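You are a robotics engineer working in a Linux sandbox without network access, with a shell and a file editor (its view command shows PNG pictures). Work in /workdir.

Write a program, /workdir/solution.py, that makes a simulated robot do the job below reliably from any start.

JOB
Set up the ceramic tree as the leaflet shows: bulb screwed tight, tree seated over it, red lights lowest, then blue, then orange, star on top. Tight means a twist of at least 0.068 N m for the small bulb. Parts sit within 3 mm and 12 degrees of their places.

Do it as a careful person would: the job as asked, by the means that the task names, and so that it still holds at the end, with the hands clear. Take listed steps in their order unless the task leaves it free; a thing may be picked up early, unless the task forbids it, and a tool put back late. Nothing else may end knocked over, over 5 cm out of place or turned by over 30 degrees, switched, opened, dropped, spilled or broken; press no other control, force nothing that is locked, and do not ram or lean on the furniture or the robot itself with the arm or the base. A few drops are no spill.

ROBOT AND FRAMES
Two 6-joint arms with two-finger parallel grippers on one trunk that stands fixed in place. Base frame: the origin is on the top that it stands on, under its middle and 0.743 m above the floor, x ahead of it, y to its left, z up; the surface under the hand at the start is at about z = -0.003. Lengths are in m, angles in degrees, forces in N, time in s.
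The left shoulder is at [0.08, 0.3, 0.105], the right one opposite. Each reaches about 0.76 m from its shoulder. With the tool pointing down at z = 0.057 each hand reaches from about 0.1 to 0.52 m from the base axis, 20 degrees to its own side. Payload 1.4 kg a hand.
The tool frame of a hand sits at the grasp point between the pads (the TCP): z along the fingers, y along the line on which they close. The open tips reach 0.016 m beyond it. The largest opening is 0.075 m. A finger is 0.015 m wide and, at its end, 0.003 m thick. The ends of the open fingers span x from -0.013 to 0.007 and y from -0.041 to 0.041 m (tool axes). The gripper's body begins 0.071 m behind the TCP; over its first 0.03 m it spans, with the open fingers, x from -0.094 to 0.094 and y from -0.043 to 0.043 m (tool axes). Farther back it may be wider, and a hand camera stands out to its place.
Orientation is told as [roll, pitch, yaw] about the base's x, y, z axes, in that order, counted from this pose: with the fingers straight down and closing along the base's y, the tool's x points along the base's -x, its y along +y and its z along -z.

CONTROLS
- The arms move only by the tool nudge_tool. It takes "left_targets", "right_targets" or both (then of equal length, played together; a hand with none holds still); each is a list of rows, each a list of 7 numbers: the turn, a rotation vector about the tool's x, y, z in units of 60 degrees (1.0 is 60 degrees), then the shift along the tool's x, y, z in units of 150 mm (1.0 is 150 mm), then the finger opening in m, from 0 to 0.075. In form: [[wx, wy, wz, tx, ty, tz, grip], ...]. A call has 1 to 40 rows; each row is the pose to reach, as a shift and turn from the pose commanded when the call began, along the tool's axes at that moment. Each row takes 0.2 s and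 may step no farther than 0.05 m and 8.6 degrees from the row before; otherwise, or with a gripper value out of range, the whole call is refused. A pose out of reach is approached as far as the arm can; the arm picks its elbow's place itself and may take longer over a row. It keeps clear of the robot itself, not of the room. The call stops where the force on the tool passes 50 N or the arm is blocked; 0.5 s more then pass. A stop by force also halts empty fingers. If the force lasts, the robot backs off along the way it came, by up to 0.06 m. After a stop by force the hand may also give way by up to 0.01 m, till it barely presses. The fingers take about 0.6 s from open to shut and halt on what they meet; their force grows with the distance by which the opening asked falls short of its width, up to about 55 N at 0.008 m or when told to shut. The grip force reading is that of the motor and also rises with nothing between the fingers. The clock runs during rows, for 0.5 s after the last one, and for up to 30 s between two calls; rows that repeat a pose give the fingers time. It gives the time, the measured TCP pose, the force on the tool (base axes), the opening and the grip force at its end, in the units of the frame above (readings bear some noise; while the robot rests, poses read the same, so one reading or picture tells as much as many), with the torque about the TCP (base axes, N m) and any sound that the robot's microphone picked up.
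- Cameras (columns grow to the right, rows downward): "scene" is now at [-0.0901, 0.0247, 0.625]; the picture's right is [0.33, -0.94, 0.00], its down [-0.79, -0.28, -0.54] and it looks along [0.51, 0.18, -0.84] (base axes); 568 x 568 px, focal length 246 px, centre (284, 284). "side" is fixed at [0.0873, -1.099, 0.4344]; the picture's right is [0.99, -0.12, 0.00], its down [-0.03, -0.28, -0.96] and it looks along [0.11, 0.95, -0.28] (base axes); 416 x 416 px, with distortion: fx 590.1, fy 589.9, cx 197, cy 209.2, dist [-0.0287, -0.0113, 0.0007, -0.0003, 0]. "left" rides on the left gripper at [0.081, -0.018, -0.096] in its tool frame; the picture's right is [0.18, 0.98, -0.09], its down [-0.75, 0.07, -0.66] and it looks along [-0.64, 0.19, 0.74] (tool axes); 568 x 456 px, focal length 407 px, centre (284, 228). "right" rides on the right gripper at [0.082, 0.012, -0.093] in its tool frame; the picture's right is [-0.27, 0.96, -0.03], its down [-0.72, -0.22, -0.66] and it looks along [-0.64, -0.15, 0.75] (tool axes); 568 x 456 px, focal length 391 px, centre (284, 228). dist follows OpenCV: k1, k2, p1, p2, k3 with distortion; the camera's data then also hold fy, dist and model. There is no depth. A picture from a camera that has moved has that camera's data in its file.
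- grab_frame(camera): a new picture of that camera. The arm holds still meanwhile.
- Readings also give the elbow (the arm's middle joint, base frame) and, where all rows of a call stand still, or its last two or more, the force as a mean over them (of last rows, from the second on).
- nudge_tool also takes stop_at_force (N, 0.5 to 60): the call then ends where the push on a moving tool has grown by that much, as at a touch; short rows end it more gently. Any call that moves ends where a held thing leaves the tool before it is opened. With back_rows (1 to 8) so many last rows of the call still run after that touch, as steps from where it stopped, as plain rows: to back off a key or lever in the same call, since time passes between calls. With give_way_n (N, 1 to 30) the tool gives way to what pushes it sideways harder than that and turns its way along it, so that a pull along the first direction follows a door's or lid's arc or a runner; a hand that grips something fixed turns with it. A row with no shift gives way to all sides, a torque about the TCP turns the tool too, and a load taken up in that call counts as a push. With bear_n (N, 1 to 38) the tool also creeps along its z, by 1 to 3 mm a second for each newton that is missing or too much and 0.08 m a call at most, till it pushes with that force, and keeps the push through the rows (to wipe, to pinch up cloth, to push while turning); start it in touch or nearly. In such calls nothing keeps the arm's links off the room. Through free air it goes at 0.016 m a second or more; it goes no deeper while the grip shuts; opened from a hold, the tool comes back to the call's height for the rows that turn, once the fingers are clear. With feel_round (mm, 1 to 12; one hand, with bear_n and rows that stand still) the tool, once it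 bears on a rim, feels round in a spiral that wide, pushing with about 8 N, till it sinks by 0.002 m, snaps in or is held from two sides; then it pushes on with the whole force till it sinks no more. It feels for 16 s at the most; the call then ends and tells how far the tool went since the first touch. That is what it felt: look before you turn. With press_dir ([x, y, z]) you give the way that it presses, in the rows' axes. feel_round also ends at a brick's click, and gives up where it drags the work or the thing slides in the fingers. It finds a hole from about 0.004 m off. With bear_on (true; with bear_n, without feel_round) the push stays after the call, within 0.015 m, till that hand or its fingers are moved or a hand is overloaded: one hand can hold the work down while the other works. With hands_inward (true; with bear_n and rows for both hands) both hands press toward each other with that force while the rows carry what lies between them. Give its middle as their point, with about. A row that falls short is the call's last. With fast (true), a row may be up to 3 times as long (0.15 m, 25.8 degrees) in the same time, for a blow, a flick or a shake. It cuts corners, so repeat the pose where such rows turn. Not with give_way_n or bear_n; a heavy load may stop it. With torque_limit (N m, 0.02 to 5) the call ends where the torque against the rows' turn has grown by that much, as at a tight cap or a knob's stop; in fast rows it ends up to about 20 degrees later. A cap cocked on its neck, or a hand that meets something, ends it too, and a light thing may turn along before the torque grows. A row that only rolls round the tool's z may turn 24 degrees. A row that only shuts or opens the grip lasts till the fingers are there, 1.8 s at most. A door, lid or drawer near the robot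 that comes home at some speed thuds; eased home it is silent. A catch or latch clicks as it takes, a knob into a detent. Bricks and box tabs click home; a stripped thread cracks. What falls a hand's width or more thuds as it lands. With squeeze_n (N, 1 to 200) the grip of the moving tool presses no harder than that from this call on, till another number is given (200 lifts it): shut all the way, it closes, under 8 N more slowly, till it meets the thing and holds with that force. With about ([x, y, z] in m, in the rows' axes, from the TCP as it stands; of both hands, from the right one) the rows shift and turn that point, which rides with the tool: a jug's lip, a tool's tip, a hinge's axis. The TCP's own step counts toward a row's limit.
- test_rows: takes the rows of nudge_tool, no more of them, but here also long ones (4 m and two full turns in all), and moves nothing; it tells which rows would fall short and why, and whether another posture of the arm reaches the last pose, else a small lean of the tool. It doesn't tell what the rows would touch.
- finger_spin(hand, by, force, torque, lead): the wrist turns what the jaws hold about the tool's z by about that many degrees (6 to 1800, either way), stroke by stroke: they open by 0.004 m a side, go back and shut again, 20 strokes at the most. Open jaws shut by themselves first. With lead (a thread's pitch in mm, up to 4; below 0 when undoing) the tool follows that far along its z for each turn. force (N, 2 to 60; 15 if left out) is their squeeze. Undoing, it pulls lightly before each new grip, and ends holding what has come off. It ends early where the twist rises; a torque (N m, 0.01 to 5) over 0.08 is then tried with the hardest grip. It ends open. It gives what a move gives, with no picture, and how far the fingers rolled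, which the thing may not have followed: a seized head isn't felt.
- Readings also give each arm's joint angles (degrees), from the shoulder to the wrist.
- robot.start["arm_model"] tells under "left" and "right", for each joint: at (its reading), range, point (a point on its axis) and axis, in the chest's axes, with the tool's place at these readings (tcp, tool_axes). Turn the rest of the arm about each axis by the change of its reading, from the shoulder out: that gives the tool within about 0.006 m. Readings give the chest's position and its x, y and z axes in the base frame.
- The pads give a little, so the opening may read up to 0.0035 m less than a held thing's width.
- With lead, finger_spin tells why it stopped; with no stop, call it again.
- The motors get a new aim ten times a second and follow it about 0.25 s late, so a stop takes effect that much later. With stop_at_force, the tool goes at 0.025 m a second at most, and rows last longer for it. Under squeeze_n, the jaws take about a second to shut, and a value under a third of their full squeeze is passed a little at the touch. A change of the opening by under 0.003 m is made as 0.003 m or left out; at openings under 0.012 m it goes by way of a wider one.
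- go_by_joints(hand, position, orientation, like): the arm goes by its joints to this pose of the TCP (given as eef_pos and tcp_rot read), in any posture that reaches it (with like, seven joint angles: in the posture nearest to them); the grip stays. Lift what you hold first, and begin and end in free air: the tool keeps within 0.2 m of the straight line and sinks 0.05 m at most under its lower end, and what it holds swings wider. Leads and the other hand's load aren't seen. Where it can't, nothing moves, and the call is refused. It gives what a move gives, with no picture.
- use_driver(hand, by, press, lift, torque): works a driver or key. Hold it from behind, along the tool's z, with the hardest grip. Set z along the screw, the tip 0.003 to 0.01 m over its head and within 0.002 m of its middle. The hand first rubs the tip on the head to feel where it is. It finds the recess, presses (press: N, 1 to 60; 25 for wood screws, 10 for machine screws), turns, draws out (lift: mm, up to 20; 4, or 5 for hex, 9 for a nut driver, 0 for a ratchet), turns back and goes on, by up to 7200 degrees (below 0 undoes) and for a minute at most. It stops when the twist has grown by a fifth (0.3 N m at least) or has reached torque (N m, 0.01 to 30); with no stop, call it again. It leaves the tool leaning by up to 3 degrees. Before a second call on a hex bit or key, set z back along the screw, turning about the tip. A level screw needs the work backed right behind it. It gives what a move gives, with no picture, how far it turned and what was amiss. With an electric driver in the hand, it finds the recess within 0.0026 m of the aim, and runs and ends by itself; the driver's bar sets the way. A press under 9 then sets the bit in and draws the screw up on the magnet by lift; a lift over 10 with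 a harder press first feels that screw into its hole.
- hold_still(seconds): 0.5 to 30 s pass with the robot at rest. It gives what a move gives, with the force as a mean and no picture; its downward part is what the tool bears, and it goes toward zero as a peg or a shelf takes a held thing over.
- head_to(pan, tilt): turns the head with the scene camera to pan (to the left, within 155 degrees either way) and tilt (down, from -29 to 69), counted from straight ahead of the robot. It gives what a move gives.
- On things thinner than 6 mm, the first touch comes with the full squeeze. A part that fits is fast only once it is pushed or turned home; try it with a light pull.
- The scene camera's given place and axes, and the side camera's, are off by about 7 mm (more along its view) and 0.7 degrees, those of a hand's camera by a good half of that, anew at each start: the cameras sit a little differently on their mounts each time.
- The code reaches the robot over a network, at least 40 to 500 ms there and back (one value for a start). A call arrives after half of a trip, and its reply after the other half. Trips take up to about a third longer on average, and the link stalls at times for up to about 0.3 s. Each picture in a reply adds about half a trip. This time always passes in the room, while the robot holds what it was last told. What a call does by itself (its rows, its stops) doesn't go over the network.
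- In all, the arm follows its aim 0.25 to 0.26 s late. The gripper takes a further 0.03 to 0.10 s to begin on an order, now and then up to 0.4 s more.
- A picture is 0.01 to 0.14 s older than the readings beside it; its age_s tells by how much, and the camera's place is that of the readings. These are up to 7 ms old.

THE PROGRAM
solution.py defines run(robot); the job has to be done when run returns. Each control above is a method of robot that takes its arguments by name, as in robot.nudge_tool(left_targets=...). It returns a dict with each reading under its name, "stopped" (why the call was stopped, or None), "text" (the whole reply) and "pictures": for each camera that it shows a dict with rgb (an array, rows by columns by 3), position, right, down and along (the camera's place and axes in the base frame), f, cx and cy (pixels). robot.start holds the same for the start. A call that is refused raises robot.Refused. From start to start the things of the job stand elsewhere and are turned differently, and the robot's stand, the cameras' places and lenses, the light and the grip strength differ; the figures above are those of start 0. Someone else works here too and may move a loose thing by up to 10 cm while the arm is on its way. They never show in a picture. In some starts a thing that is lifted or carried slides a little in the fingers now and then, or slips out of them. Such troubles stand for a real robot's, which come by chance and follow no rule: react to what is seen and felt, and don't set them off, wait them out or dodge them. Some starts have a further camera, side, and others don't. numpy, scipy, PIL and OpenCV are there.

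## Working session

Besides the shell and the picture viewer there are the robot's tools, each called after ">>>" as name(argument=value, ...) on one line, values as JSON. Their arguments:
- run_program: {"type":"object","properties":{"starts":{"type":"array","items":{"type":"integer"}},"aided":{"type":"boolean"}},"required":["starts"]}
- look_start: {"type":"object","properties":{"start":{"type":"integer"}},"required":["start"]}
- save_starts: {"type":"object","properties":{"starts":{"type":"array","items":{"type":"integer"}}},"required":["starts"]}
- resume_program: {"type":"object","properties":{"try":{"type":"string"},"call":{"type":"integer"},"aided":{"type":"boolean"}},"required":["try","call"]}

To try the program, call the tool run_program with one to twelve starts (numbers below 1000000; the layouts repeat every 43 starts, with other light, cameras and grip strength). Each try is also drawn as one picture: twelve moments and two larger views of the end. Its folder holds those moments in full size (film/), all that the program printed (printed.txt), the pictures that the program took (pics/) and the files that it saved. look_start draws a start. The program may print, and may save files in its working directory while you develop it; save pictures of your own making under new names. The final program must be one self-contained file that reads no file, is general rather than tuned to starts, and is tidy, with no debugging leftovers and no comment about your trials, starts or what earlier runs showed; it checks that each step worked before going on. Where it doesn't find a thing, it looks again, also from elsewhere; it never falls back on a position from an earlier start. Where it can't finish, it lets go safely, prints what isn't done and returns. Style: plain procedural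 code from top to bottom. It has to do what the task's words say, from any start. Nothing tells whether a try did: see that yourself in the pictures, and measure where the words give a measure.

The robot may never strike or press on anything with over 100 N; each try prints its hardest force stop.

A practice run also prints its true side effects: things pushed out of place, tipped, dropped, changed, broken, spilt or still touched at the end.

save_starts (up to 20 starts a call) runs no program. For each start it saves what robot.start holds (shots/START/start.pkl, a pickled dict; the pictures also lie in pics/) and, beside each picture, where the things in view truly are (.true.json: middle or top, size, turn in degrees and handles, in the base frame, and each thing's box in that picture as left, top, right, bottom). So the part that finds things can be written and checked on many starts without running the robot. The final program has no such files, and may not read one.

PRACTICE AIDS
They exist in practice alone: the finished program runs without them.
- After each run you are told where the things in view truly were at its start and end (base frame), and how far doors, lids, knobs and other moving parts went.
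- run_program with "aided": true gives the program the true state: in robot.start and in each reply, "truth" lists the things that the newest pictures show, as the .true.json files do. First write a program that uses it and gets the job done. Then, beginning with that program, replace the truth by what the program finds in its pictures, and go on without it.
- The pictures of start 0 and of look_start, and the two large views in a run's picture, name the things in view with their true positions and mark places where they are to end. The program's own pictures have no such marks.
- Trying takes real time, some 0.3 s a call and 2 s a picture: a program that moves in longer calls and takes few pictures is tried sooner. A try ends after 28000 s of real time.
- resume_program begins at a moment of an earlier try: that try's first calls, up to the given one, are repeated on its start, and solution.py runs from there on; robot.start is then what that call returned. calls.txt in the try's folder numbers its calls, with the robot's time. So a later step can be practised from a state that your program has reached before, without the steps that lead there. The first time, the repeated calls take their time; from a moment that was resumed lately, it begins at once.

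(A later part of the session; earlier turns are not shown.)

```bash
cd /workdir && cat src/d_plan.py src/e_edges.py
```

```text
# ---------------------------------------------------------------- keeping clear
# The arm is a set of balls; the room is a list of rods, boxes and upright cones.

def row_of_balls(a, b, radius, count):
    return np.c_[np.linspace(a, b, count), np.full(count, radius)]


def wrapped(balls):
    """One convex shape round some balls."""
    return [part(np.concatenate([lathe([(0, -r), (r, -r / 2), (r, r / 2), (0, r)], at, 6) for *at, r in balls / MM]),
                 "dark", 0)]


ARM_BALLS = {
    1: row_of_balls((0, 0, 0.11), (0, 0, 0.264), 0.052, 4),
    2: np.r_[row_of_balls((-0.06, 0, 0.05), (-0.06, 0, 0.2), 0.04, 5), [(-0.06, 0, 0.245, 0.05)]],
    3: np.array([(0, 0, 0.035, 0.04), (-0.065, 0, 0.074, 0.046), (-0.05, 0, 0.04, 0.036)]),
    5: np.r_[row_of_balls((0, 0, -0.005), (0, 0, 0.065), 0.039, 4), [(-0.035, 0, 0.068, 0.027)],
             [(x, y, 0.094, 0.022) for x in (-0.039, -0.013, 0.013, 0.039) for y in (-0.03, 0, 0.03)]],
}
ARM_SHAPES = {k: wrapped(balls) for k, balls in ARM_BALLS.items()}
# One finger as balls in mm: x, distance from the pad, z, radius.
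FINGER_BALLS = MM * np.array([
    (5, 1.5, 14, 2.2), (1.5, 1.5, 14, 2.2), (-2, 1.5, 14, 2.2), (4.5, 2, 9, 2.8), (-1, 2, 9, 2.8), (-6.5, 2, 9, 2.8),
    (4, 2.7, 3, 3.5), (-4, 2.7, 3, 3.5), (-11, 2.7, 3, 3.5), (3, 3.7, -4, 4.7), (-7, 3.7, -4, 4.7),
    (-16, 3.7, -4, 4.7), (2, 5, -13, 6.5), (-10, 5, -13, 6.5), (-22, 5, -13, 6.5), (1, 7, -24, 9),
    (-15, 7, -24, 9), (-30, 7, -24, 9), (-2, 9.5, -38, 12), (-24, 9.5, -38, 12), (-44, 9.5, -38, 12),
    (-4, 12, -55, 16), (-32, 12, -55, 16), (-62, 12, -53, 17), (-84, 12, -59, 18)])


def camera_balls(hand):
    case = point_of(mount_of(hand), (0, 0, -0.015))
    return np.r_[row_of_balls((0, case[1] / 3, -0.12), case, 0.015, 5)[:-1], [(*case, 0.027)]]


def hand_balls(hand, opening):
    """Balls for the fingers, the camera and its stalk, in the tool's frame."""
    finger = FINGER_BALLS + (0, opening / 2, 0, 0)
    balls = np.r_[finger, finger * (1, -1, 1, 1), camera_balls(hand)]
    balls[:, 3] += 0.02 * length(balls[:, [0, 2]] - (0, 0.014))  # the farther from the tips, the less exactly it goes
    return balls


def robot_balls(hand, q, opening, load=None):
    """Centres (..., n, 3) and radii of the balls of an arm and of what it holds."""
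    frames = links(hand, q)
    groups = [(frames[k], balls) for k, balls in ARM_BALLS.items()] + [(frames[6], hand_balls(hand, opening))]
    if load is not None:
        groups.append((frames[6], load))
    return (np.concatenate([carry(T, balls[:, :3]) for T, balls in groups], -2),
            np.concatenate([balls[:, 3] for _, balls in groups]))


def rod(a, b, radius):
    a, b = np.asarray(a, float), np.asarray(b, float)
    return "rod", (a + b) / 2, np.linalg.norm(b - a) / 2 + radius, (a, b, radius)


def box(T, half):
    return "box", T[:3, 3], np.linalg.norm(half), (inv(T), np.asarray(half, float))


def cone(foot, height, r_low, r_high):
    return "cone", foot + UP * height / 2, np.hypot(height / 2, max(r_low, r_high)), (foot, height, r_low, r_high)


def distance_to(solid, p):
    kind, _, _, size = solid
    if kind == "rod":
        a, b, radius = size
        t = np.clip((p - a) @ (b - a) / ((b - a) @ (b - a) + 1e-12), 0, 1)
        return np.linalg.norm(p - a - t[:, None] * (b - a), axis=1) - radius
    if kind == "box":
        out = np.abs(carry(size[0], p)) - size[1]
        return np.linalg.norm(np.maximum(out, 0), axis=1) + np.minimum(out.max(1), 0)
    foot, height, r_low, r_high = size
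    r, z = np.hypot(p[:, 0] - foot[0], p[:, 1] - foot[1]) - r_low, p[:, 2] - foot[2]
    dr = r_high - r_low
    t = np.clip((r * dr + z * height) / (dr * dr + height * height), 0, 1)
    side = np.hypot(r - t * dr, z - t * height)
    top, bottom = np.hypot(np.maximum(r - dr, 0), z - height), np.hypot(np.maximum(r, 0), z)
    inside = (z > 0) & (z < height) & (r < dr * z / height)
    return np.minimum(side, np.minimum(top, bottom)) * np.where(inside, -1, 1)


def gap_at(points, solids):
    return np.min([distance_to(solid, np.atleast_2d(points)) for solid in solids], axis=0)


def clearance(hand, q, solids, opening, load=None, tip_slack=0.0, far=0.03):
    """The least gap (up to far) between the arm at each posture and the solids or the table.

    tip_slack is added to the gap between the fingertips and the table."""
    centres, radii = robot_balls(hand, np.atleast_2d(q), opening, load)
    count = len(centres)
    p, r = centres.reshape(-1, 3), np.tile(radii, count)
    gap = p[:, 2] - table_height() - r
    gap = np.minimum(gap + np.where((r < 0.004) & (gap > 0), tip_slack, 0), far)
    for solid in solids:
        middle, reach = solid[1], solid[2] + far
        near = np.flatnonzero(np.abs(p[:, 2] - middle[2]) < reach + r)
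        near = near[((p[near] - middle) ** 2).sum(1) < (reach + r[near]) ** 2]
        if len(near):
            gap[near] = np.minimum(gap[near], distance_to(solid, p[near]) - r[near])
    own = len(ARM_BALLS[1]) + len(ARM_BALLS[2]) + len(ARM_BALLS[3])
    upper_arm = centres[:, :1] + (centres[:, 1:2] - centres[:, :1]) * np.arange(-2, 3)[:, None]
    trunk = np.concatenate([upper_arm, np.broadcast_to(shoulder(hand) - UP * 0.065, (count, 1, 3))], 1)
    between = np.linalg.norm(centres[:, own:, None] - trunk[:, None], axis=-1).min(2) - radii[own:] - 0.052
    return np.minimum(gap.reshape(count, -1).min(1), between.min(1))


def parked(hand):
    return np.array([25 * SIDE[hand], -40, 100, 50, 0, 0]) * DEG


def robot_solids(hand):
    """The parts of the robot that this arm has to keep clear of; the other arm counts as parked unless it is busy."""
    other = OTHER[hand]
    solids = [rod((0.03, 0, 0), (0.03, 0, 0.06), 0.065), rod((0.02, 0, 0.06), (-0.13, 0, 0.62), 0.045),
              rod((-0.11, 0, 0.62), (-0.11, 0, 0.66), 0.09), cone(shoulder(other) * (1, 1, 0), 0.1, 0.046, 0.05)]
    solids += [box(shift(0.06, shoulder(side)[1], 0), (0.04, 0.102, 0.021)) for side in SIDE]
    for q in S.arm[other].busy or [parked(other)]:
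        frames = links(other, q)
        for k, a, b, radius in [(1, (0, 0, 0), (0, 0, 0.264), 0.065), (2, (-0.05, 0, 0.03), (-0.06, 0, 0.245), 0.06),
                                (3, (-0.06, 0, 0.07), (0, 0, 0.06), 0.06), (5, (0, 0, 0), (0, 0, 0.1), 0.085),
                                (6, (0, -0.035, -0.005), (0, 0.035, -0.005), 0.04),
                                (6, (0, 0, -0.115), (0.09, 0, -0.11), 0.05)]:
            solids.append(rod(point_of(frames[k], a), point_of(frames[k], b), radius))
        for tree in set(riders(other)) & set(all_of("tree")):
            solids.append(rod(*carry(frames[6] @ inv(hold_on(tree)), [(0, 0, 0.02), (0, 0, 0.07)]), 0.085))
    return solids


REACH = np.array([0.45, 0.45, 0.4, 0.27, 0.2, 0.14])  # how far the hand goes for a radian of each joint


def between_postures(a, b, step):
    count = int(np.ceil(np.linalg.norm((b - a) * REACH) / step)) + 1
    return np.linspace(a, b, max(count, 2))


def find_way(hand, start, goal, solids, opening, load=None, margin=0.016):
    """A list of postures from start to goal along which the arm keeps clear."""
    ends = clearance(hand, np.array([start, goal]), solids, opening, load)

    def is_free(a, b):
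        for step in (0.06, 0.012):
            q = between_postures(a, b, step)
            need = np.full(len(q), margin)
            for end, gap in zip((start, goal), ends):
                need = np.minimum(need, gap - 0.002 + 0.15 * np.linalg.norm((q - end) * REACH, axis=1))
            if (clearance(hand, q, solids, opening, load) < need).any():
                return False
        return True

    def way(a, b):
        return length((a - b) * (REACH + 0.15))

    if is_free(start, goal):
        return [start, goal]
    from_start, to_goal = [], []
    for spread in (0.12, 0.25, 0.45, 0.7):
        share = S.random.uniform(-0.1, 1.1, (150, 1)) + S.random.normal(0, spread / 2, (150, 6))
        vias = start + np.clip(share, 0, 1) * (goal - start) + S.random.normal(0, spread * 0.6, (150, 6))
        vias[:, 1:3] -= S.random.uniform(0, spread * 1.3, (150, 2))
        vias = vias[joint_room(hand, vias) > 2 * DEG]
        vias = vias[clearance(hand, vias, solids, opening, load) > margin + 0.006] if len(vias) else vias
        for via in vias[np.argsort(way(start, vias) + way(vias, goal))][:25]:
            first, second = is_free(start, via), is_free(via, goal)
            if first and second:
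                return [start, via, goal]
            if first:
                from_start.append(via)
            if second:
                to_goal.append(via)
        pairs = sorted(((a, b) for a in from_start for b in to_goal),
                       key=lambda v: way(start, v[0]) + way(*v) + way(v[1], goal))
        for a, b in pairs[:40]:
            if is_free(a, b):
                return [start, a, b, goal]
    raise Trouble("no free way for the %s arm" % hand)


# ---------------------------------------------------------------- fitting shapes to pictures

# Weights on log red, green and blue that make a colour stand out from what is round it.
STANDS_OUT = {"white": (0.5, -0.1, 0.6), "dark": (-0.35, -0.35, -0.3), "red": (1, -1, 0), "blue": (-1, 0.1, 0.9),
              "orange": (1.1, -0.5, -0.6), "yellow": (0.2, 0.8, -1), "green": (-1, 0.6, -0.3),
              "brass": (0.5, 0.2, -1), "wood": (1.5, -1, -0.5), "crease": (1.6, 1.6, 1.6)}
ANY_CHANGE = np.float32([(0.33, 0.34, 0.33), (1.4, -1.4, 0), (0.6, 0.6, -1.2)]).T


def make_view(picture):
    rgb = np.asarray(picture["rgb"], np.float32)
    return Record(rgb=rgb, log=np.log(cv2.GaussianBlur(rgb, (0, 0), 0.7) + 14), f=picture["f"],
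                           middle=np.array([picture["cx"], picture["cy"]]) - 0.5)


def pixels(view, points):
    """Where points in the camera's frame lie in its picture."""
    return points[..., :2] / np.maximum(points[..., 2:], 1e-3) * view.f + view.middle


def rays(view, uv):
    uv = (np.asarray(uv, float) - view.middle) / view.f
    return unit(np.concatenate([uv, np.ones(uv.shape[:-1] + (1,))], -1))


def in_picture(view, uv, border=3):
    return ((uv > border) & (uv < np.array(view.rgb.shape[1::-1]) - 1 - border)).all(-1)


def sample(image, uv):
    uv = uv.astype(np.float32)
    flat = uv.reshape(len(uv), -1, 2)
    values = cv2.remap(image, flat, None, cv2.INTER_LINEAR, borderMode=cv2.BORDER_REPLICATE)
    return values.reshape(uv.shape[:-1] + image.shape[2:])


def ray_entry(part, eye, points, pad):
    """Where the rays from eye (0) through points (1) enter a convex part; inf where they miss."""
    entry = np.full(len(points), np.inf)
    off = np.linalg.norm(np.cross(unit(points - eye), part.middle - eye), axis=1)
    near = np.flatnonzero(off < part.radius + pad)
    a = part.planes[:, :3] @ eye + part.planes[:, 3] - pad
    slope = (points[near] - eye) @ part.planes[:, :3].T + 1e-12
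    t = -a / slope
    enter, leave = np.where(slope < 0, t, 0).max(1), np.where(slope > 0, t, np.inf).min(1)
    entry[near] = np.where(enter < leave, enter, np.inf)
    return entry


def outline(view, parts, T, others=(), spacing=3.0):
    """The visible edge points of a shape that T carries into the camera's frame.

    others lists what may hide it, each as (parts, T, margin)."""
    points, normals, owner = [np.zeros((0, 3))], [np.zeros((0, 2))], [np.zeros(0, int)]
    for k, part in enumerate(parts):
        corners = part.corners[carry(T, part.corners)[:, 2] > 0.03]
        if not part.weight or len(corners) < 3:
            continue
        uv = pixels(view, carry(T, corners))
        a = cv2.convexHull(uv.astype(np.float32), returnPoints=False)[:, 0]
        b = np.roll(a, -1)
        side = uv[b] - uv[a]
        length = np.linalg.norm(side, axis=1) + 1e-9
        ends = np.cumsum(length)
        count = int(np.clip(ends[-1] / spacing, 10, 40 + min(ends[-1], 3000) / 12))
        at = (np.arange(count) + 0.5) / count * ends[-1]
        e = np.searchsorted(ends, at)
        share = ((ends[e] - at) / length[e])[:, None]
        points.append(corners[a[e]] * share + corners[b[e]] * (1 - share))
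        normals.append(unit(side[e][:, ::-1] * (1, -1)))
        owner.append(np.full(count, k))
    points, normals, owner = np.concatenate(points), np.concatenate(normals), np.concatenate(owner)
    seen = carry(T, points)
    beside = seen + np.c_[normals, np.zeros(len(seen))] * seen[:, 2:] / view.f
    keep = in_picture(view, pixels(view, seen))
    eye, own_beside = inv(T)[:3, 3], carry(inv(T), beside)
    colours = np.array([part.colour for part in parts])[owner]
    for k, part in enumerate(parts):
        if part.planes is not None:
            entry = ray_entry(part, eye, own_beside, 0.0)
            keep &= (owner == k) | ~((entry < 0.992) | (np.isfinite(entry) & (colours == part.colour)))
    for other_parts, other_T, pad in others:
        eye, there = inv(other_T)[:3, 3], carry(inv(other_T), beside)
        for part in other_parts:
            if part.planes is not None:
                entry = ray_entry(part, eye, there, pad)
                keep &= ~((entry < 0.99) | (np.isfinite(entry) & (colours == part.colour) & (colours != "white")))
    owner = owner[keep]
    return Record(points=points[keep], normals=normals[keep], owner=owner,
                           mix=np.array([STANDS_OUT[part.colour] for part in parts], np.float32)[owner],
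                           reverse=np.array([part.reverse for part in parts])[owner],
                           weight=np.array([part.weight for part in parts])[owner])


def edge_strength(view, edges, uv, width=1.3):
    """How well the picture at uv (n, ..., 2) shows each edge, from 0 to 1."""
    spread = (slice(None),) + (None,) * (uv.ndim - 2)
    step = width * edges.normals[spread]
    change = sample(view.log, uv - step) - sample(view.log, uv + step)
    fall = (change * edges.mix[spread]).sum(-1)
    loose = edges.reverse > 0
    fall[loose] = np.maximum(fall[loose], (length(change[loose] @ ANY_CHANGE) - 0.02) * edges.reverse[spread][loose])
    return fall / (np.abs(fall) + 0.15)


def pixel_slopes(view, T, points):
    """The pixels of a shape's points, and how they change with a small move of the shape."""
    moved = pixels(view, carry(T @ small_move(np.eye(7, 6, -1) * 1e-5), points))
    return moved[0], np.moveaxis(moved[1:] - moved[0], 0, -1) / 1e-5


def rough_fit(view, edges, T, doubt):
    """The move within the doubt that lays the outline best on the picture, to a pixel or two."""
    uv, J = pixel_slopes(view, T, edges.points)
    whole = J.mean(0)
    spread = whole @ doubt @ whole.T + 0.1 * np.eye(2)
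    gain = doubt @ whole.T @ inv(spread)
    draws = np.random.default_rng(0).normal(size=(300, 6)) * np.linspace(0, 1.2, 300)[:, None] ** 0.4
    bends = draws @ np.linalg.cholesky(doubt).T @ (np.eye(6) - gain @ whole).T
    rank = np.arange(len(uv)) - np.searchsorted(edges.owner, edges.owner)
    starts = np.flatnonzero(rank % 12 == 0)
    slopes = np.add.reduceat(J, starts) / np.diff(np.r_[starts, len(uv)])[:, None, None]
    cells = np.clip(np.round(np.einsum("gij,kj->kgi", slopes, bends) / 2), -7, 7).astype(int)
    cells, first = np.unique(cells, axis=0, return_index=True)
    reach, extra = int(np.clip(1.5 * np.sqrt(spread.diagonal().max()), 2, 36)), np.abs(cells).max()
    line = 2.0 * np.arange(-reach - extra, reach + extra + 1)
    moves = np.stack(np.meshgrid(line, line, indexing="ij"), -1)
    strength = edge_strength(view, edges, uv[:, None, None] + moves) * edges.weight[:, None, None]
    maps = np.add.reduceat(strength, starts) / edges.weight.sum()
    windows = np.lib.stride_tricks.sliding_window_view(maps, (2 * reach + 1,) * 2, (1, 2))
    moves = moves[extra:len(line) - extra, extra:len(line) - extra]
    scores = sum(windows[g, cells[:, g, 0] + extra, cells[:, g, 1] + extra] for g in range(len(starts)))
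    scores -= 0.004 * (((moves @ inv(spread)) * moves).sum(-1) + 0.3 * (draws[first] ** 2).sum(1)[:, None, None])
    k, i, j = np.unravel_index(scores.argmax(), scores.shape)
    return bends[first[k]] + gain @ moves[i, j]


def find_edges(view, edges, T, reach):
    """For each outline point, how far outward its edge lies, how clear it is, and if its inside is the brighter."""
    uv = pixels(view, carry(T, edges.points))
    n = edges.normals
    along = n[:, ::-1] * (1, -1)
    across = np.array([-1.0, 0, 1])[:, None, None] * along[:, None, None]
    offsets = np.arange(-reach, reach + 0.1, 0.5)
    strength = edge_strength(view, edges, uv[:, None, None] + across + offsets[:, None] * n[:, None, None]).mean(1)
    strength /= 1.001 - strength
    peak = (strength * np.exp(-0.5 * (offsets / reach) ** 2)).argmax(1)
    offset, clear = offsets[peak], strength[np.arange(len(uv)), peak]
    clear = np.where((peak > 0) & (peak < len(offsets) - 1), clear, 0)
    window = np.linspace(-2.5, 2.5, 11)
    for _ in range(2):
        line = uv[:, None, None] + across + (offset[:, None, None] + window)[..., None] * n[:, None, None]
        colour = sample(view.rgb, line).mean(1)
        inner, outer = colour[:, :2].mean(1), colour[:, -2:].mean(1)
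        change = inner - outer
        grey = unit(inner + outer + 1)
        way = change - 0.7 * grey * (change * grey).sum(1, keepdims=True)
        share = ((colour - outer[:, None]) * way[:, None]).sum(-1) / ((change * way).sum(1)[:, None] + 1e-3)
        offset = offset + np.clip(0.5 * share[:, 1:-1].sum(1) - 2.25, -1, 1)
    brighter = np.tanh(5 * np.log((inner.sum(1) + 30) / (outer.sum(1) + 30)))
    return (uv * n).sum(1) + offset, np.clip((clear - 0.25) / 0.9, 0, 1), brighter


def fit_shape(view, parts, T, doubt, others=()):
    """Fits a shape's pose in the camera's frame, from T with covariance doubt (a move in the shape's frame).

    Gives the pose, what the picture alone says about it, and the share of the outline that was found."""
    edges = outline(view, parts, T, others)
    if len(edges.points) < 12:
        return None
    prior = np.zeros((7, 7))
    prior[:6, :6], prior[6, 6] = inv(doubt), 1 / 0.25 ** 2
    x = np.r_[rough_fit(view, edges, T, doubt), 0]  # the move, and how many pixels too wide bright things look
    for search, noise in ((5.0, 2.5), (3.5, 1.2), (2.5, 0.7), (2.0, 0.5)):
        edges = outline(view, parts, T @ small_move(x), others)
        if len(edges.points) < 12:
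            return None
        found, clear, brighter = find_edges(view, edges, T @ small_move(x), search)
        for _ in range(4):
            uv, J = pixel_slopes(view, T @ small_move(x), edges.points)
            J = np.c_[(J * edges.normals[..., None]).sum(1), brighter]
            miss = found - (uv * edges.normals).sum(1) - x[6] * J[:, 6]
            weight = edges.weight * clear / (1 + (miss / noise) ** 2) ** 2
            told = J.T @ (J * weight[:, None])
            x += np.linalg.solve(told + prior, J.T @ (weight * miss) - prior @ x)
    told[6, 6] += prior[6, 6]
    told = told[:6, :6] - np.outer(told[:6, 6], told[6, :6]) / told[6, 6]
    hit = (clear > 0.15) & (np.abs(miss) < 1.2)
    return Record(pose=T @ small_move(x), move=x[:6], told=told, pull=(told + prior[:6, :6]) @ x[:6],
                           share=edges.weight @ hit / edges.weight.sum(), count=edges.weight @ hit,
                           surprise=x[:6] @ prior[:6, :6] @ x[:6], edges=edges, hit=hit, found=found, clear=clear, wide=x[6])
```

```bash
cd /workdir && cat src/f_world.py src/g_move.py
```

```text
# ---------------------------------------------------------------- what is where
# One Kalman filter holds the faults of the arms and cameras, the table's height, the size of the set
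# and the pose of each thing. Every outline that is found in a picture improves all of them.

LANDMARKS = ("base", "tree", "board")
AWAY = shift(-5, 0, 0)
DRIFT = np.array([0.12, 0.1, 0.1, 0.15, 0.15, 0.2]) * DEG  # joint faults that change with the posture


def new_unknowns(spread, mean=0.0):
    slot = len(S.x) + np.arange(len(spread))
    S.x = np.r_[S.x, np.zeros(len(spread)) + mean]
    S.P = np.pad(S.P, (0, len(spread)))
    S.P[slot, slot] = np.square(spread)
    return slot


def with_changes():
    """The unknowns, followed by copies with each one changed a little."""
    return S.x + 1e-6 * np.eye(len(S.x) + 1, len(S.x), -1)


def pose_slopes(poses):
    """How a pose, worked out for with_changes(), moves in its own frame with each unknown."""
    return move_size(inv(poses[0]) @ poses[1:]).T / 1e-6


def learn(slopes, told, pull):
    """Takes in a measurement, given as its information matrix and that times its miss."""
    gain = S.P @ slopes.T @ inv(np.eye(len(told)) + told @ slopes @ S.P @ slopes.T)
    S.x = S.x + gain @ pull
    S.P = S.P - gain @ told @ slopes @ S.P
    S.P = (S.P + S.P.T) / 2


def assume_zero(values, spread):
    """Takes in that some values, worked out for with_changes(), are about zero."""
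    told = np.eye(values.shape[1]) / np.square(spread)
    learn((values[1:] - values[0]).T / 1e-6, told, -told @ values[0])


def table_height(x=None):
    return (S.x if x is None else x)[..., 0]


def size(x=None):
    return (S.x if x is None else x)[..., 1]


def joint_faults(hand, q, x):
    """How far the joints truly are from their readings q."""
    arm, load = S.arm[hand], joint_loads(q, S.arm[hand].weight)
    return (x[..., arm.offset] + x[..., arm.drift] + x[..., arm.gain] * q + x[..., arm.sag] * load
            + x[..., arm.hang] * np.tanh(load / 0.1) + x[..., arm.play] * arm.last_way)


def links(hand, q, x=None):
    """The true frames of the links and the TCP at joint readings q."""
    x = S.x if x is None else x
    return plain_links(shift(*shoulder(hand)) @ small_move(x[..., S.arm[hand].foot]), q + joint_faults(hand, q, x))


def tool_at(hand, q=None, x=None):
    return links(hand, S.arm[hand].joints if q is None else q, x)[-1]


def joints_for(hand, T):
    """The joint readings at which the TCP truly has pose(s) T."""
    true = q = plain_joints(shift(*shoulder(hand)) @ small_move(S.x[S.arm[hand].foot]), T)
    for _ in range(3):
        q = true - joint_faults(hand, q, S.x)
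    return q


def joint_room(hand, q):
    """How far the arm is from a joint's end, from having its wrist over the shoulder, and from being stretched.

    The more an arm's readings are off, the sooner they become unreliable as it stretches."""
    fore, pitch = q[..., 1] + q[..., 2], q[..., 1] + q[..., 2] + q[..., 3]
    out = 0.02 + 0.264 * np.sin(q[..., 1]) - 0.06 * np.cos(fore) + 0.245 * np.sin(fore) + 0.074 * np.sin(pitch)
    x, y = S.x[S.arm[hand].foot[:2]]
    stretched = np.clip(13 + 2.3 * np.abs(x * np.cos(q[..., 0]) + y * np.sin(q[..., 0])) / MM, 28, 56) * DEG
    room = np.minimum(np.minimum(q - LOWEST, HIGHEST - q).min(-1), q[..., 2] - stretched)
    return np.nan_to_num(np.minimum(np.minimum(room, pitch - 20 * DEG), 4 * (out - 0.06)), nan=-1.0)


def mount_of(hand, x=None):
    """The hand camera's pose in the tool's frame."""
    return S.arm[hand].bracket @ small_move((S.x if x is None else x)[..., S.arm[hand].mount])


def camera_at(camera, x=None):
    if camera in SIDE:
        return tool_at(camera, x=x) @ mount_of(camera, x)
    return S.head @ small_move((S.x if x is None else x)[..., S.head_fault])


def footing(thing, x):
    """A thing, or a seat for one, rides on the table (None), on a hand, or on another thing."""
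    if thing.on is None:
        return shift(0, 0, table_height(x)) @ thing.anchor
    if thing.on in SIDE:
        return tool_at(thing.on, x=x) @ thing.anchor
    return pose_of(thing.on, x) @ scaled(thing.anchor, size(x))


def pose_of(thing, x=None):
    x = S.x if x is None else x
    return footing(thing, x) @ small_move(x[..., thing.slot])


def tie(slot, poses):
    """Makes six unknowns stand for the doubt about a pose that was worked out for with_changes()."""
    slopes = pose_slopes(poses)
    S.x[slot] = 0
    S.P[slot] = slopes @ S.P
    S.P[:, slot] = S.P @ slopes.T


def ride_on(thing, carrier):
    """Gives a thing another carrier, leaving it where it is."""
    x = with_changes()
    poses = pose_of(thing, x)
    thing.on, thing.anchor = carrier, np.eye(4)
    thing.anchor = scaled(inv(footing(thing, S.x)) @ poses[0], 1 / size() if carrier in S.things else 1)
    tie(thing.slot, inv(footing(thing, x)) @ poses)


def spot_on(thing, point):
    """Where a point of a thing's shape (in mm) is."""
    return point_of(pose_of(thing), np.asarray(point) * MM * size())


def set_pose(thing, on, anchor, doubt):
    thing.on, thing.anchor = on, anchor
    S.x[thing.slot] = S.P[thing.slot] = S.P[:, thing.slot] = 0
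    unsettle(thing, doubt)


def unsettle(thing, doubt):
    S.P[np.ix_(thing.slot, thing.slot)] += doubt


def free_slot():
    slot = S.spare_slots.pop() if S.spare_slots else new_unknowns(np.zeros(6))
    S.x[slot] = S.P[slot] = S.P[:, slot] = 0
    return slot


def new_thing(kind, on, anchor, doubt):
    thing = Record(kind=kind, slot=free_slot(), tries=0, misses=0, sure=True, checked=True)
    thing.number = next(S.numbers)  # DEV
    set_pose(thing, on, anchor, doubt)
    S.things.append(thing)
    return thing


def forget(thing):
    """The base, board and tree are only put far away, with all that is on them, till they are found again."""
    if thing.kind in LANDMARKS:
        set_pose(thing, None, AWAY @ turn(2, heading(pose_of(thing)[:, 0])), 0.0)
    else:
        S.things.remove(thing)
        S.spare_slots.append(thing.slot)


def is_away(thing):
    return length(pose_of(thing)[:3, 3]) > 2


def riders(carrier):
    return [thing for thing in S.things if thing.on == carrier]


def all_of(*kinds):
    return [thing for thing in S.things if thing.kind in kinds]


def the(kind):
    if not all_of(kind):
        raise Trouble("the %s was not found" % kind)
    return all_of(kind)[0]


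def told_tool_pose(reply, hand):
    T = shift(*reply[hand + "_eef_pos"])
    T[:3, :3] = Rotation.from_euler("xyz", reply[hand + "_tcp_rot"], degrees=True).as_matrix() * (-1, 1, -1)
    return T


def told_camera_pose(picture):
    T = shift(*picture["position"])
    T[:3, :3] = Rotation.from_matrix(np.array([picture[axis] for axis in ("right", "down", "along")]).T).as_matrix()
    return T


def begin_arm(hand, start):
    T = told_tool_pose(start, hand)
    S.arm[hand] = arm = Record(
        aim=T, joints=plain_joints(shift(*shoulder(hand)), T), last_way=np.zeros(6),
        usual_lag=np.ones((2, 6)), lag=np.ones((2, 6)), weight=0.0, busy=[],
        grip=0.075, opening=start[hand + "_gripper_width"], view=make_view(start["pictures"][hand]),
        bracket=inv(T) @ told_camera_pose(start["pictures"][hand]),
        offset=new_unknowns(np.array([1, 1, 1.5, 2, 1.5, 1.5]) * DEG),
        drift=new_unknowns(DRIFT), gain=new_unknowns(np.full(6, 0.004)),
        sag=new_unknowns(np.array([0, 0.06, 0.12, 0.3, 0.4, 0]) * DEG, np.array([0, 0.03, 0.06, 0.38, 0.35, 0]) * DEG),
        hang=new_unknowns(np.full(6, 0.15 * DEG), 0.12 * DEG),
        play=new_unknowns(np.full(6, 0.08 * DEG), -np.array([0.1, 0.04, 0.02, 0.03, 0.04, 0.13]) * DEG),
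        foot=new_unknowns([12 * MM, 8 * MM, 6 * MM, 0.4 * DEG, 0.8 * DEG, 0.7 * DEG], [0, 0, 0, 0, -0.8 * DEG, 0]),
        mount=new_unknowns([3 * MM, 3 * MM, 6 * MM, 0.3 * DEG, 0.3 * DEG, 0.3 * DEG]))
    for swing in (0, -50 * DEG * SIDE[hand]):
        q = np.array([swing, 25 * DEG, 90 * DEG, 65 * DEG, 0, 0])
        told = plain_links(shift(*shoulder(hand)), q)[-1]
        assume_zero((tool_at(hand, q, with_changes()) - told)[:, :3, 3], 6 * MM)


def begin(robot):
    S.robot, S.random = robot, np.random.default_rng(0)
    S.numbers = itertools.count()  # DEV
    S.x, S.P, S.arm, S.things, S.spare_slots = np.zeros(0), np.zeros((0, 0)), {}, [], []
    S.leaflet, S.bottles, S.lost_at, S.at_work = None, [], [], None
    S.surveyed = S.tight = S.inspected = False
    new_unknowns([5 * MM, 0.045], [-5 * MM, 1])
    bulb, star, light = new_unknowns([0.015] * 3, 1)
    S.own_size = {"bulb": bulb, "star": star, **dict.fromkeys(LIGHTS, light)}
    S.head_fault = new_unknowns([5 * MM, 5 * MM, 10 * MM, 0.5 * DEG, 0.5 * DEG, 0.5 * DEG])
    S.head = told_camera_pose(robot.start["pictures"]["scene"])
    for hand in SIDE:
        begin_arm(hand, robot.start)
    for kind in LANDMARKS:
        new_thing(kind, None, AWAY, 0.0)


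def note_joints(hand, reply):
    arm = S.arm[hand]
    q = (np.delete(reply[hand + "_joint angles"], 2) - (0, 0, 0, 0, 90, 0)) * DEG
    q[[0, 4, 5]] *= -SIDE[hand]
    poses = plain_links(shift(*shoulder(hand)), q + 1e-6 * np.eye(7, 6, -1))[-1]
    noise = np.repeat([0.1 * MM, 0.05 * DEG], 3)
    J, miss = pose_slopes(poses) / noise[:, None], move_size(inv(poses[0]) @ told_tool_pose(reply, hand)) / noise
    q += np.linalg.solve(J.T @ J + np.eye(6) / (0.035 * DEG) ** 2, J.T @ miss)
    moved = q - arm.joints
    kept = np.exp(-np.abs(moved).max() / (25 * DEG) - 0.1 * np.tanh(np.abs(moved) / (0.5 * DEG)) - 0.01)
    S.x[arm.drift] *= kept
    S.P[arm.drift] *= kept[:, None]
    S.P[:, arm.drift] *= kept
    S.P[arm.drift, arm.drift] += (1 - kept ** 2) * DRIFT ** 2
    arm.last_way = np.clip(arm.last_way + np.where(np.abs(moved) > 0.06 * DEG, moved, 0) / (0.2 * DEG), -1, 1)
    arm.joints, arm.width = q, reply[hand + "_gripper_width"]
    arm.opening = max([arm.width] + [width_of(thing.kind, inv(thing.anchor)) for thing in riders(hand)])


# ---------------------------------------------------------------- looking

def middle_of(thing):
    return shift(0, 0, MIDDLE[thing.kind] * MM)


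def take_picture(camera):
    picture = S.robot.grab_frame(camera=camera)["pictures"][camera]
    view = make_view(picture)
    if camera not in SIDE:
        S.head = told_camera_pose(picture)
    view.camera, view.pose, view.slot, view.robot = camera, camera_at(camera), None, robot_parts(camera)
    return view


def keep_view(view):
    """Puts the camera's pose into the filter, so that the view stays of use when the camera has moved on."""
    view.pose, view.slot = camera_at(view.camera), free_slot()
    tie(view.slot, camera_at(view.camera, with_changes()))
    return view


def robot_parts(camera):
    """The robot's own shapes, each with its pose in the camera's frame and a margin."""
    shapes, back = [], inv(camera_at(camera))
    for hand in SIDE:
        frames = links(hand, S.arm[hand].joints)
        shapes.append((hand_shape(S.arm[hand].opening), back @ frames[6], (1.2 if hand == camera else 4) * MM))
        if hand != camera:
            shapes += [(parts, back @ frames[k], 0) for k, parts in ARM_SHAPES.items()]
            shapes.append((wrapped(camera_balls(hand)), back @ frames[6], 0))
    return shapes


def as_seen(view, pose, x=None):
    """A pose in the camera's frame, in the shapes' own scale."""
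    x = S.x if x is None else x
    camera = camera_at(view.camera, x) if view.slot is None else view.pose @ small_move(x[..., view.slot])
    return scaled(inv(camera) @ pose, 1 / size(x))


def hiders(view, thing=None):
    """All that may hide a thing in a picture, for outline()."""
    others = [(parts, np.diag([1 / size()] * 3 + [1]) @ T, margin) for parts, T, margin in view.robot]
    for other in S.things:
        if other is not thing:
            holder = thing is not None and other is thing.on or other.kind == "board"
            others.append((SHAPES[other.kind], as_seen(view, pose_of(other)), (-0.3 if holder else 1) * MM))
    return others


def covered(view, shapes):
    """The pixels that these shapes (as from hiders) cover."""
    mask = np.zeros(view.rgb.shape[:2], np.uint8)
    for parts, T, _ in shapes:
        for piece in parts:
            corners = carry(T, piece.corners)
            if (corners[:, 2] > 0.01).sum() > 2:
                uv = np.clip(pixels(view, corners[corners[:, 2] > 0.01]), -3000, 3000)
                cv2.fillConvexPoly(mask, cv2.convexHull(uv.round().astype(np.int32)), 1)
    return mask


def learn_from_fit(slopes, fit, floor):
    """floor: the part of the doubt that no number of edge points removes."""
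    trust = inv(np.eye(6) + fit.told @ floor)
    learn(slopes, trust @ fit.told, trust @ fit.pull)


def match(view, thing, extra):
    """Fits a thing near where it is believed to be; extra is doubt on top of what the filter has."""
    middle, big = (as_seen(view, pose_of(thing)) @ middle_of(thing))[:3, 3], thing.kind in LANDMARKS
    if is_away(thing) or middle[2] < (0.02 if big else 0.04) or not (big or in_picture(view, pixels(view, middle), 0)):
        return None
    x = with_changes()
    poses = as_seen(view, pose_of(thing, x), x)
    if thing.kind in S.own_size:
        poses = scaled(poses, 1 / x[:, S.own_size[thing.kind]])
    slopes = pose_slopes(poses)
    slack = doubt_of(0.15, 0.12 if big else 0.7, middle_of(thing))
    fit = fit_shape(view, SHAPES[thing.kind], poses[0], slopes @ S.P @ slopes.T + extra + slack, hiders(view, thing))
    if fit is None or fit.edges.weight.sum() < (40 if big else 14):
        return None
    fit.slopes, fit.slack, fit.extra = slopes, slack, extra
    fit.worth = fit.share - (0.55 if big else 0.68) - (fit.surprise > 30)
    return fit


def track(view, thing, extras=(0.0,)):
    """True if the picture shows the thing about where it was believed to be; None if it could not show it.

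    Each further extra doubt is taken up only if the picture then fits clearly better."""
    thing.fit = fit = match(view, thing, extras[0])
    if fit is None:
        return None
    handicap = 0.1 + 3 / fit.edges.weight.sum()
    for extra in extras[1:]:
        wider = match(view, thing, extra) if fit.worth < 0.3 - handicap else None
        if wider is not None and wider.worth > max(fit.worth + handicap, handicap - 0.1):
            thing.fit = fit = wider
    S.fits.append((thing.kind, fit))  # DEV
    if fit.worth > 0:
        unsettle(thing, fit.extra)
        learn_from_fit(fit.slopes, fit, fit.slack)
    return bool(fit.worth > 0)


def find_fingers(hand):
    """Measures how the hand's camera sits, from the fingers in its picture."""
    view = take_picture(hand)
    poses = inv(mount_of(hand, with_changes()))
    slopes = pose_slopes(poses)
    fit = fit_shape(view, hand_shape(S.arm[hand].opening), poses[0], slopes @ S.P @ slopes.T + doubt_of(0.2, 0.05))
    if fit is None or fit.share < 0.7:
        return False
    learn_from_fit(slopes, fit, doubt_of(0.25, 0.15))
    return True


# ---------------------------------------------------------------- moving
# A joint stops short of its aim because of friction. That lag is learnt and added to each aim.

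STIFFNESS = np.array([80, 85, 52, 10, 10, 10])  # N m for a radian


def friction(hand, q):
    loads = np.abs(joint_loads(q, S.arm[hand].weight))
    return ((0.27, 0.3, 0.3, 0.45, 0.55, 0.55) + (0, 0.1, 0.09, 0.35, 0.7, 0) * loads) * DEG


def droop(hand, q):
    """How far the joints give under the weight that the hand holds."""
    return S.arm[hand].weight * levers(q) / STIFFNESS


def pull_of(hand):
    """How far each joint is short of where it would be without friction."""
    arm = S.arm[hand]
    return told_joints(hand, arm.aim) + droop(hand, arm.joints) - arm.joints


def told_joints(hand, T):
    return plain_joints(shift(*shoulder(hand)), T)


def told_pose(hand, q):
    return plain_links(shift(*shoulder(hand)), q)[-1]


def note(reply):
    S.reply = reply
    for hand in SIDE:
        note_joints(hand, reply)
    return reply


def reset_aim(hand):
    """Makes the arm's aim known again, after a call that ended early or moved by itself."""
    T = told_pose(hand, S.arm[hand].joints)
    angles = Rotation.from_matrix(T[:3, :3] * (-1, 1, -1)).as_euler("xyz", degrees=True)
    S.arm[hand].aim = T
    try:
        note(S.robot.go_by_joints(hand=hand, position=T[:3, 3].tolist(), orientation=angles.tolist()))
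    except S.robot.Refused as e:
        print("REFUSED", e)  # DEV


def send(hand, aims, still=1, pace=1.0, **options):
    """Runs the arm's aim through these joint angles. False if the call ended early."""
    arm = S.arm[hand]
    poses = []
    for a, b in zip([told_joints(hand, arm.aim)] + list(aims), aims):
        for count in range(1, 200):
            T = told_pose(hand, np.linspace(a, b, count + 1))
            steps = move_size(inv(T[:-1]) @ T[1:])
            if length(steps[:, :3]).max() < 0.045 * pace and length(steps[:, 3:]).max() < 8 * DEG * pace ** 0.5:
                break
        poses += list(T[1:])
    poses += poses[-1:] * still
    for first in range(0, len(poses), 20):
        rows = move_size(inv(arm.aim) @ np.array(poses[first:first + 20]))
        rows = np.c_[rows[:, 3:] / (60 * DEG), rows[:, :3] / 0.15, np.full(len(rows), arm.grip)]
        reply = note(S.robot.nudge_tool(**{hand + "_targets": rows.tolist()}, **options))
        arm.aim = poses[first:first + 20][-1]
        if reply["stopped"] or "out of reach" in reply["text"]:
            reset_aim(hand)
            return False
    return True


def follow(hand, way, lead=1.0, free=True, **options):
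    """Takes the joints along a list of postures, with each aim ahead by the joint's lag."""
    arm, six = S.arm[hand], np.arange(6)
    start, ahead, ways, aims = arm.joints, 0.8 * pull_of(hand), np.zeros(6), []
    if np.abs(way[-1] - start).max() > 10 * DEG:
        arm.lag = arm.usual_lag.copy()
    for a, b in zip([start] + list(way), way):
        moving = np.abs(b - a) > 0.015 * DEG
        ways = np.where(moving, np.sign(b - a), ways)
        lag = ways * arm.lag[(ways > 0).astype(int), six] * friction(hand, b) * lead
        turned_back = np.abs((lag - ahead) * moving).max() > 0.5 * DEG
        ahead = np.where(moving, lag, ahead)
        aims += [q + ahead - droop(hand, q) for q in ([a, b] if turned_back else [b])]
    done = send(hand, aims, **options)
    if done and free:
        if arm.weight:
            give = levers(arm.joints) / STIFFNESS * (np.abs(arm.joints - start) > 0.3 * DEG)
            arm.weight = np.clip(arm.weight + give @ (ahead - pull_of(hand)) / (give @ give + 2e-5), 1, 12)
        lag = pull_of(hand) * ways / friction(hand, arm.joints)
        for j in np.flatnonzero(ways):
            k, went = int(ways[j] > 0), (arm.joints[j] - start[j]) * ways[j]
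            if went < 0.06 * DEG:
                arm.lag[k, j] = np.clip(lag[j] + 0.05, arm.lag[k, j], 3)
            elif moving[j]:
                arm.lag[k, j] += 0.5 * (np.clip(lag[j], -0.5, 3) - arm.lag[k, j])
                arm.usual_lag[k, j] += 0.15 * (np.clip(lag[j], 0, 2.2) - arm.usual_lag[k, j])
    return done


JOINT_SETS = np.array(list(itertools.product((0, 1), repeat=6)), float)[1:]


def miss_of(T, goal, point):
    """How far a point of the tool, and the tool's turn, are from those at the goal (base axes)."""
    turned = Rotation.from_matrix(goal[:3, :3] @ np.swapaxes(T[..., :3, :3], -1, -2)).as_rotvec()
    return np.concatenate([point_of(goal, point) - point_of(T, point), turned], -1)


def edge_to(hand, goal, point, within, degrees=1.5, tries=5, free=True):
    """Brings a point of the tool to within (x, y, z) mm of its place, using the joints that do so most surely."""
    arm, allowed = S.arm[hand], np.r_[np.ones(3) * within * MM, np.ones(3) * degrees * DEG]
    for attempt in range(tries + 1):
        misses = miss_of(tool_at(hand, arm.joints + 1e-5 * np.eye(7, 6, -1)), goal, point) / allowed
        if length(misses[0]) < 1 or attempt == tries:
            return length(misses[0]) < 1.5
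        J = (misses[0] - misses[1:]).T / 1e-5
        used = J * JOINT_SETS[:, None]
        steps = np.linalg.solve(np.swapaxes(used, 1, 2) @ used + np.eye(6) / (12 * DEG) ** 2,
                                (misses[0] @ used)[..., None])[..., 0]
        going_on = pull_of(hand) * np.sign(steps) > 0.4 * friction(hand, arm.joints)
        scatter = np.where(going_on, 0.1, 0.16) * DEG * JOINT_SETS
        best = (((misses[0] - steps @ J.T) ** 2).sum(1) + scatter ** 2 @ (J ** 2).sum(0)
                + 1e6 * (joint_room(hand, arm.joints + steps) < min(joint_room(hand, arm.joints), 0))).argmin()
        if not follow(hand, [arm.joints + steps[best]], np.where(going_on[best], 1, 0.9), free, pace=0.4):
            return False
```

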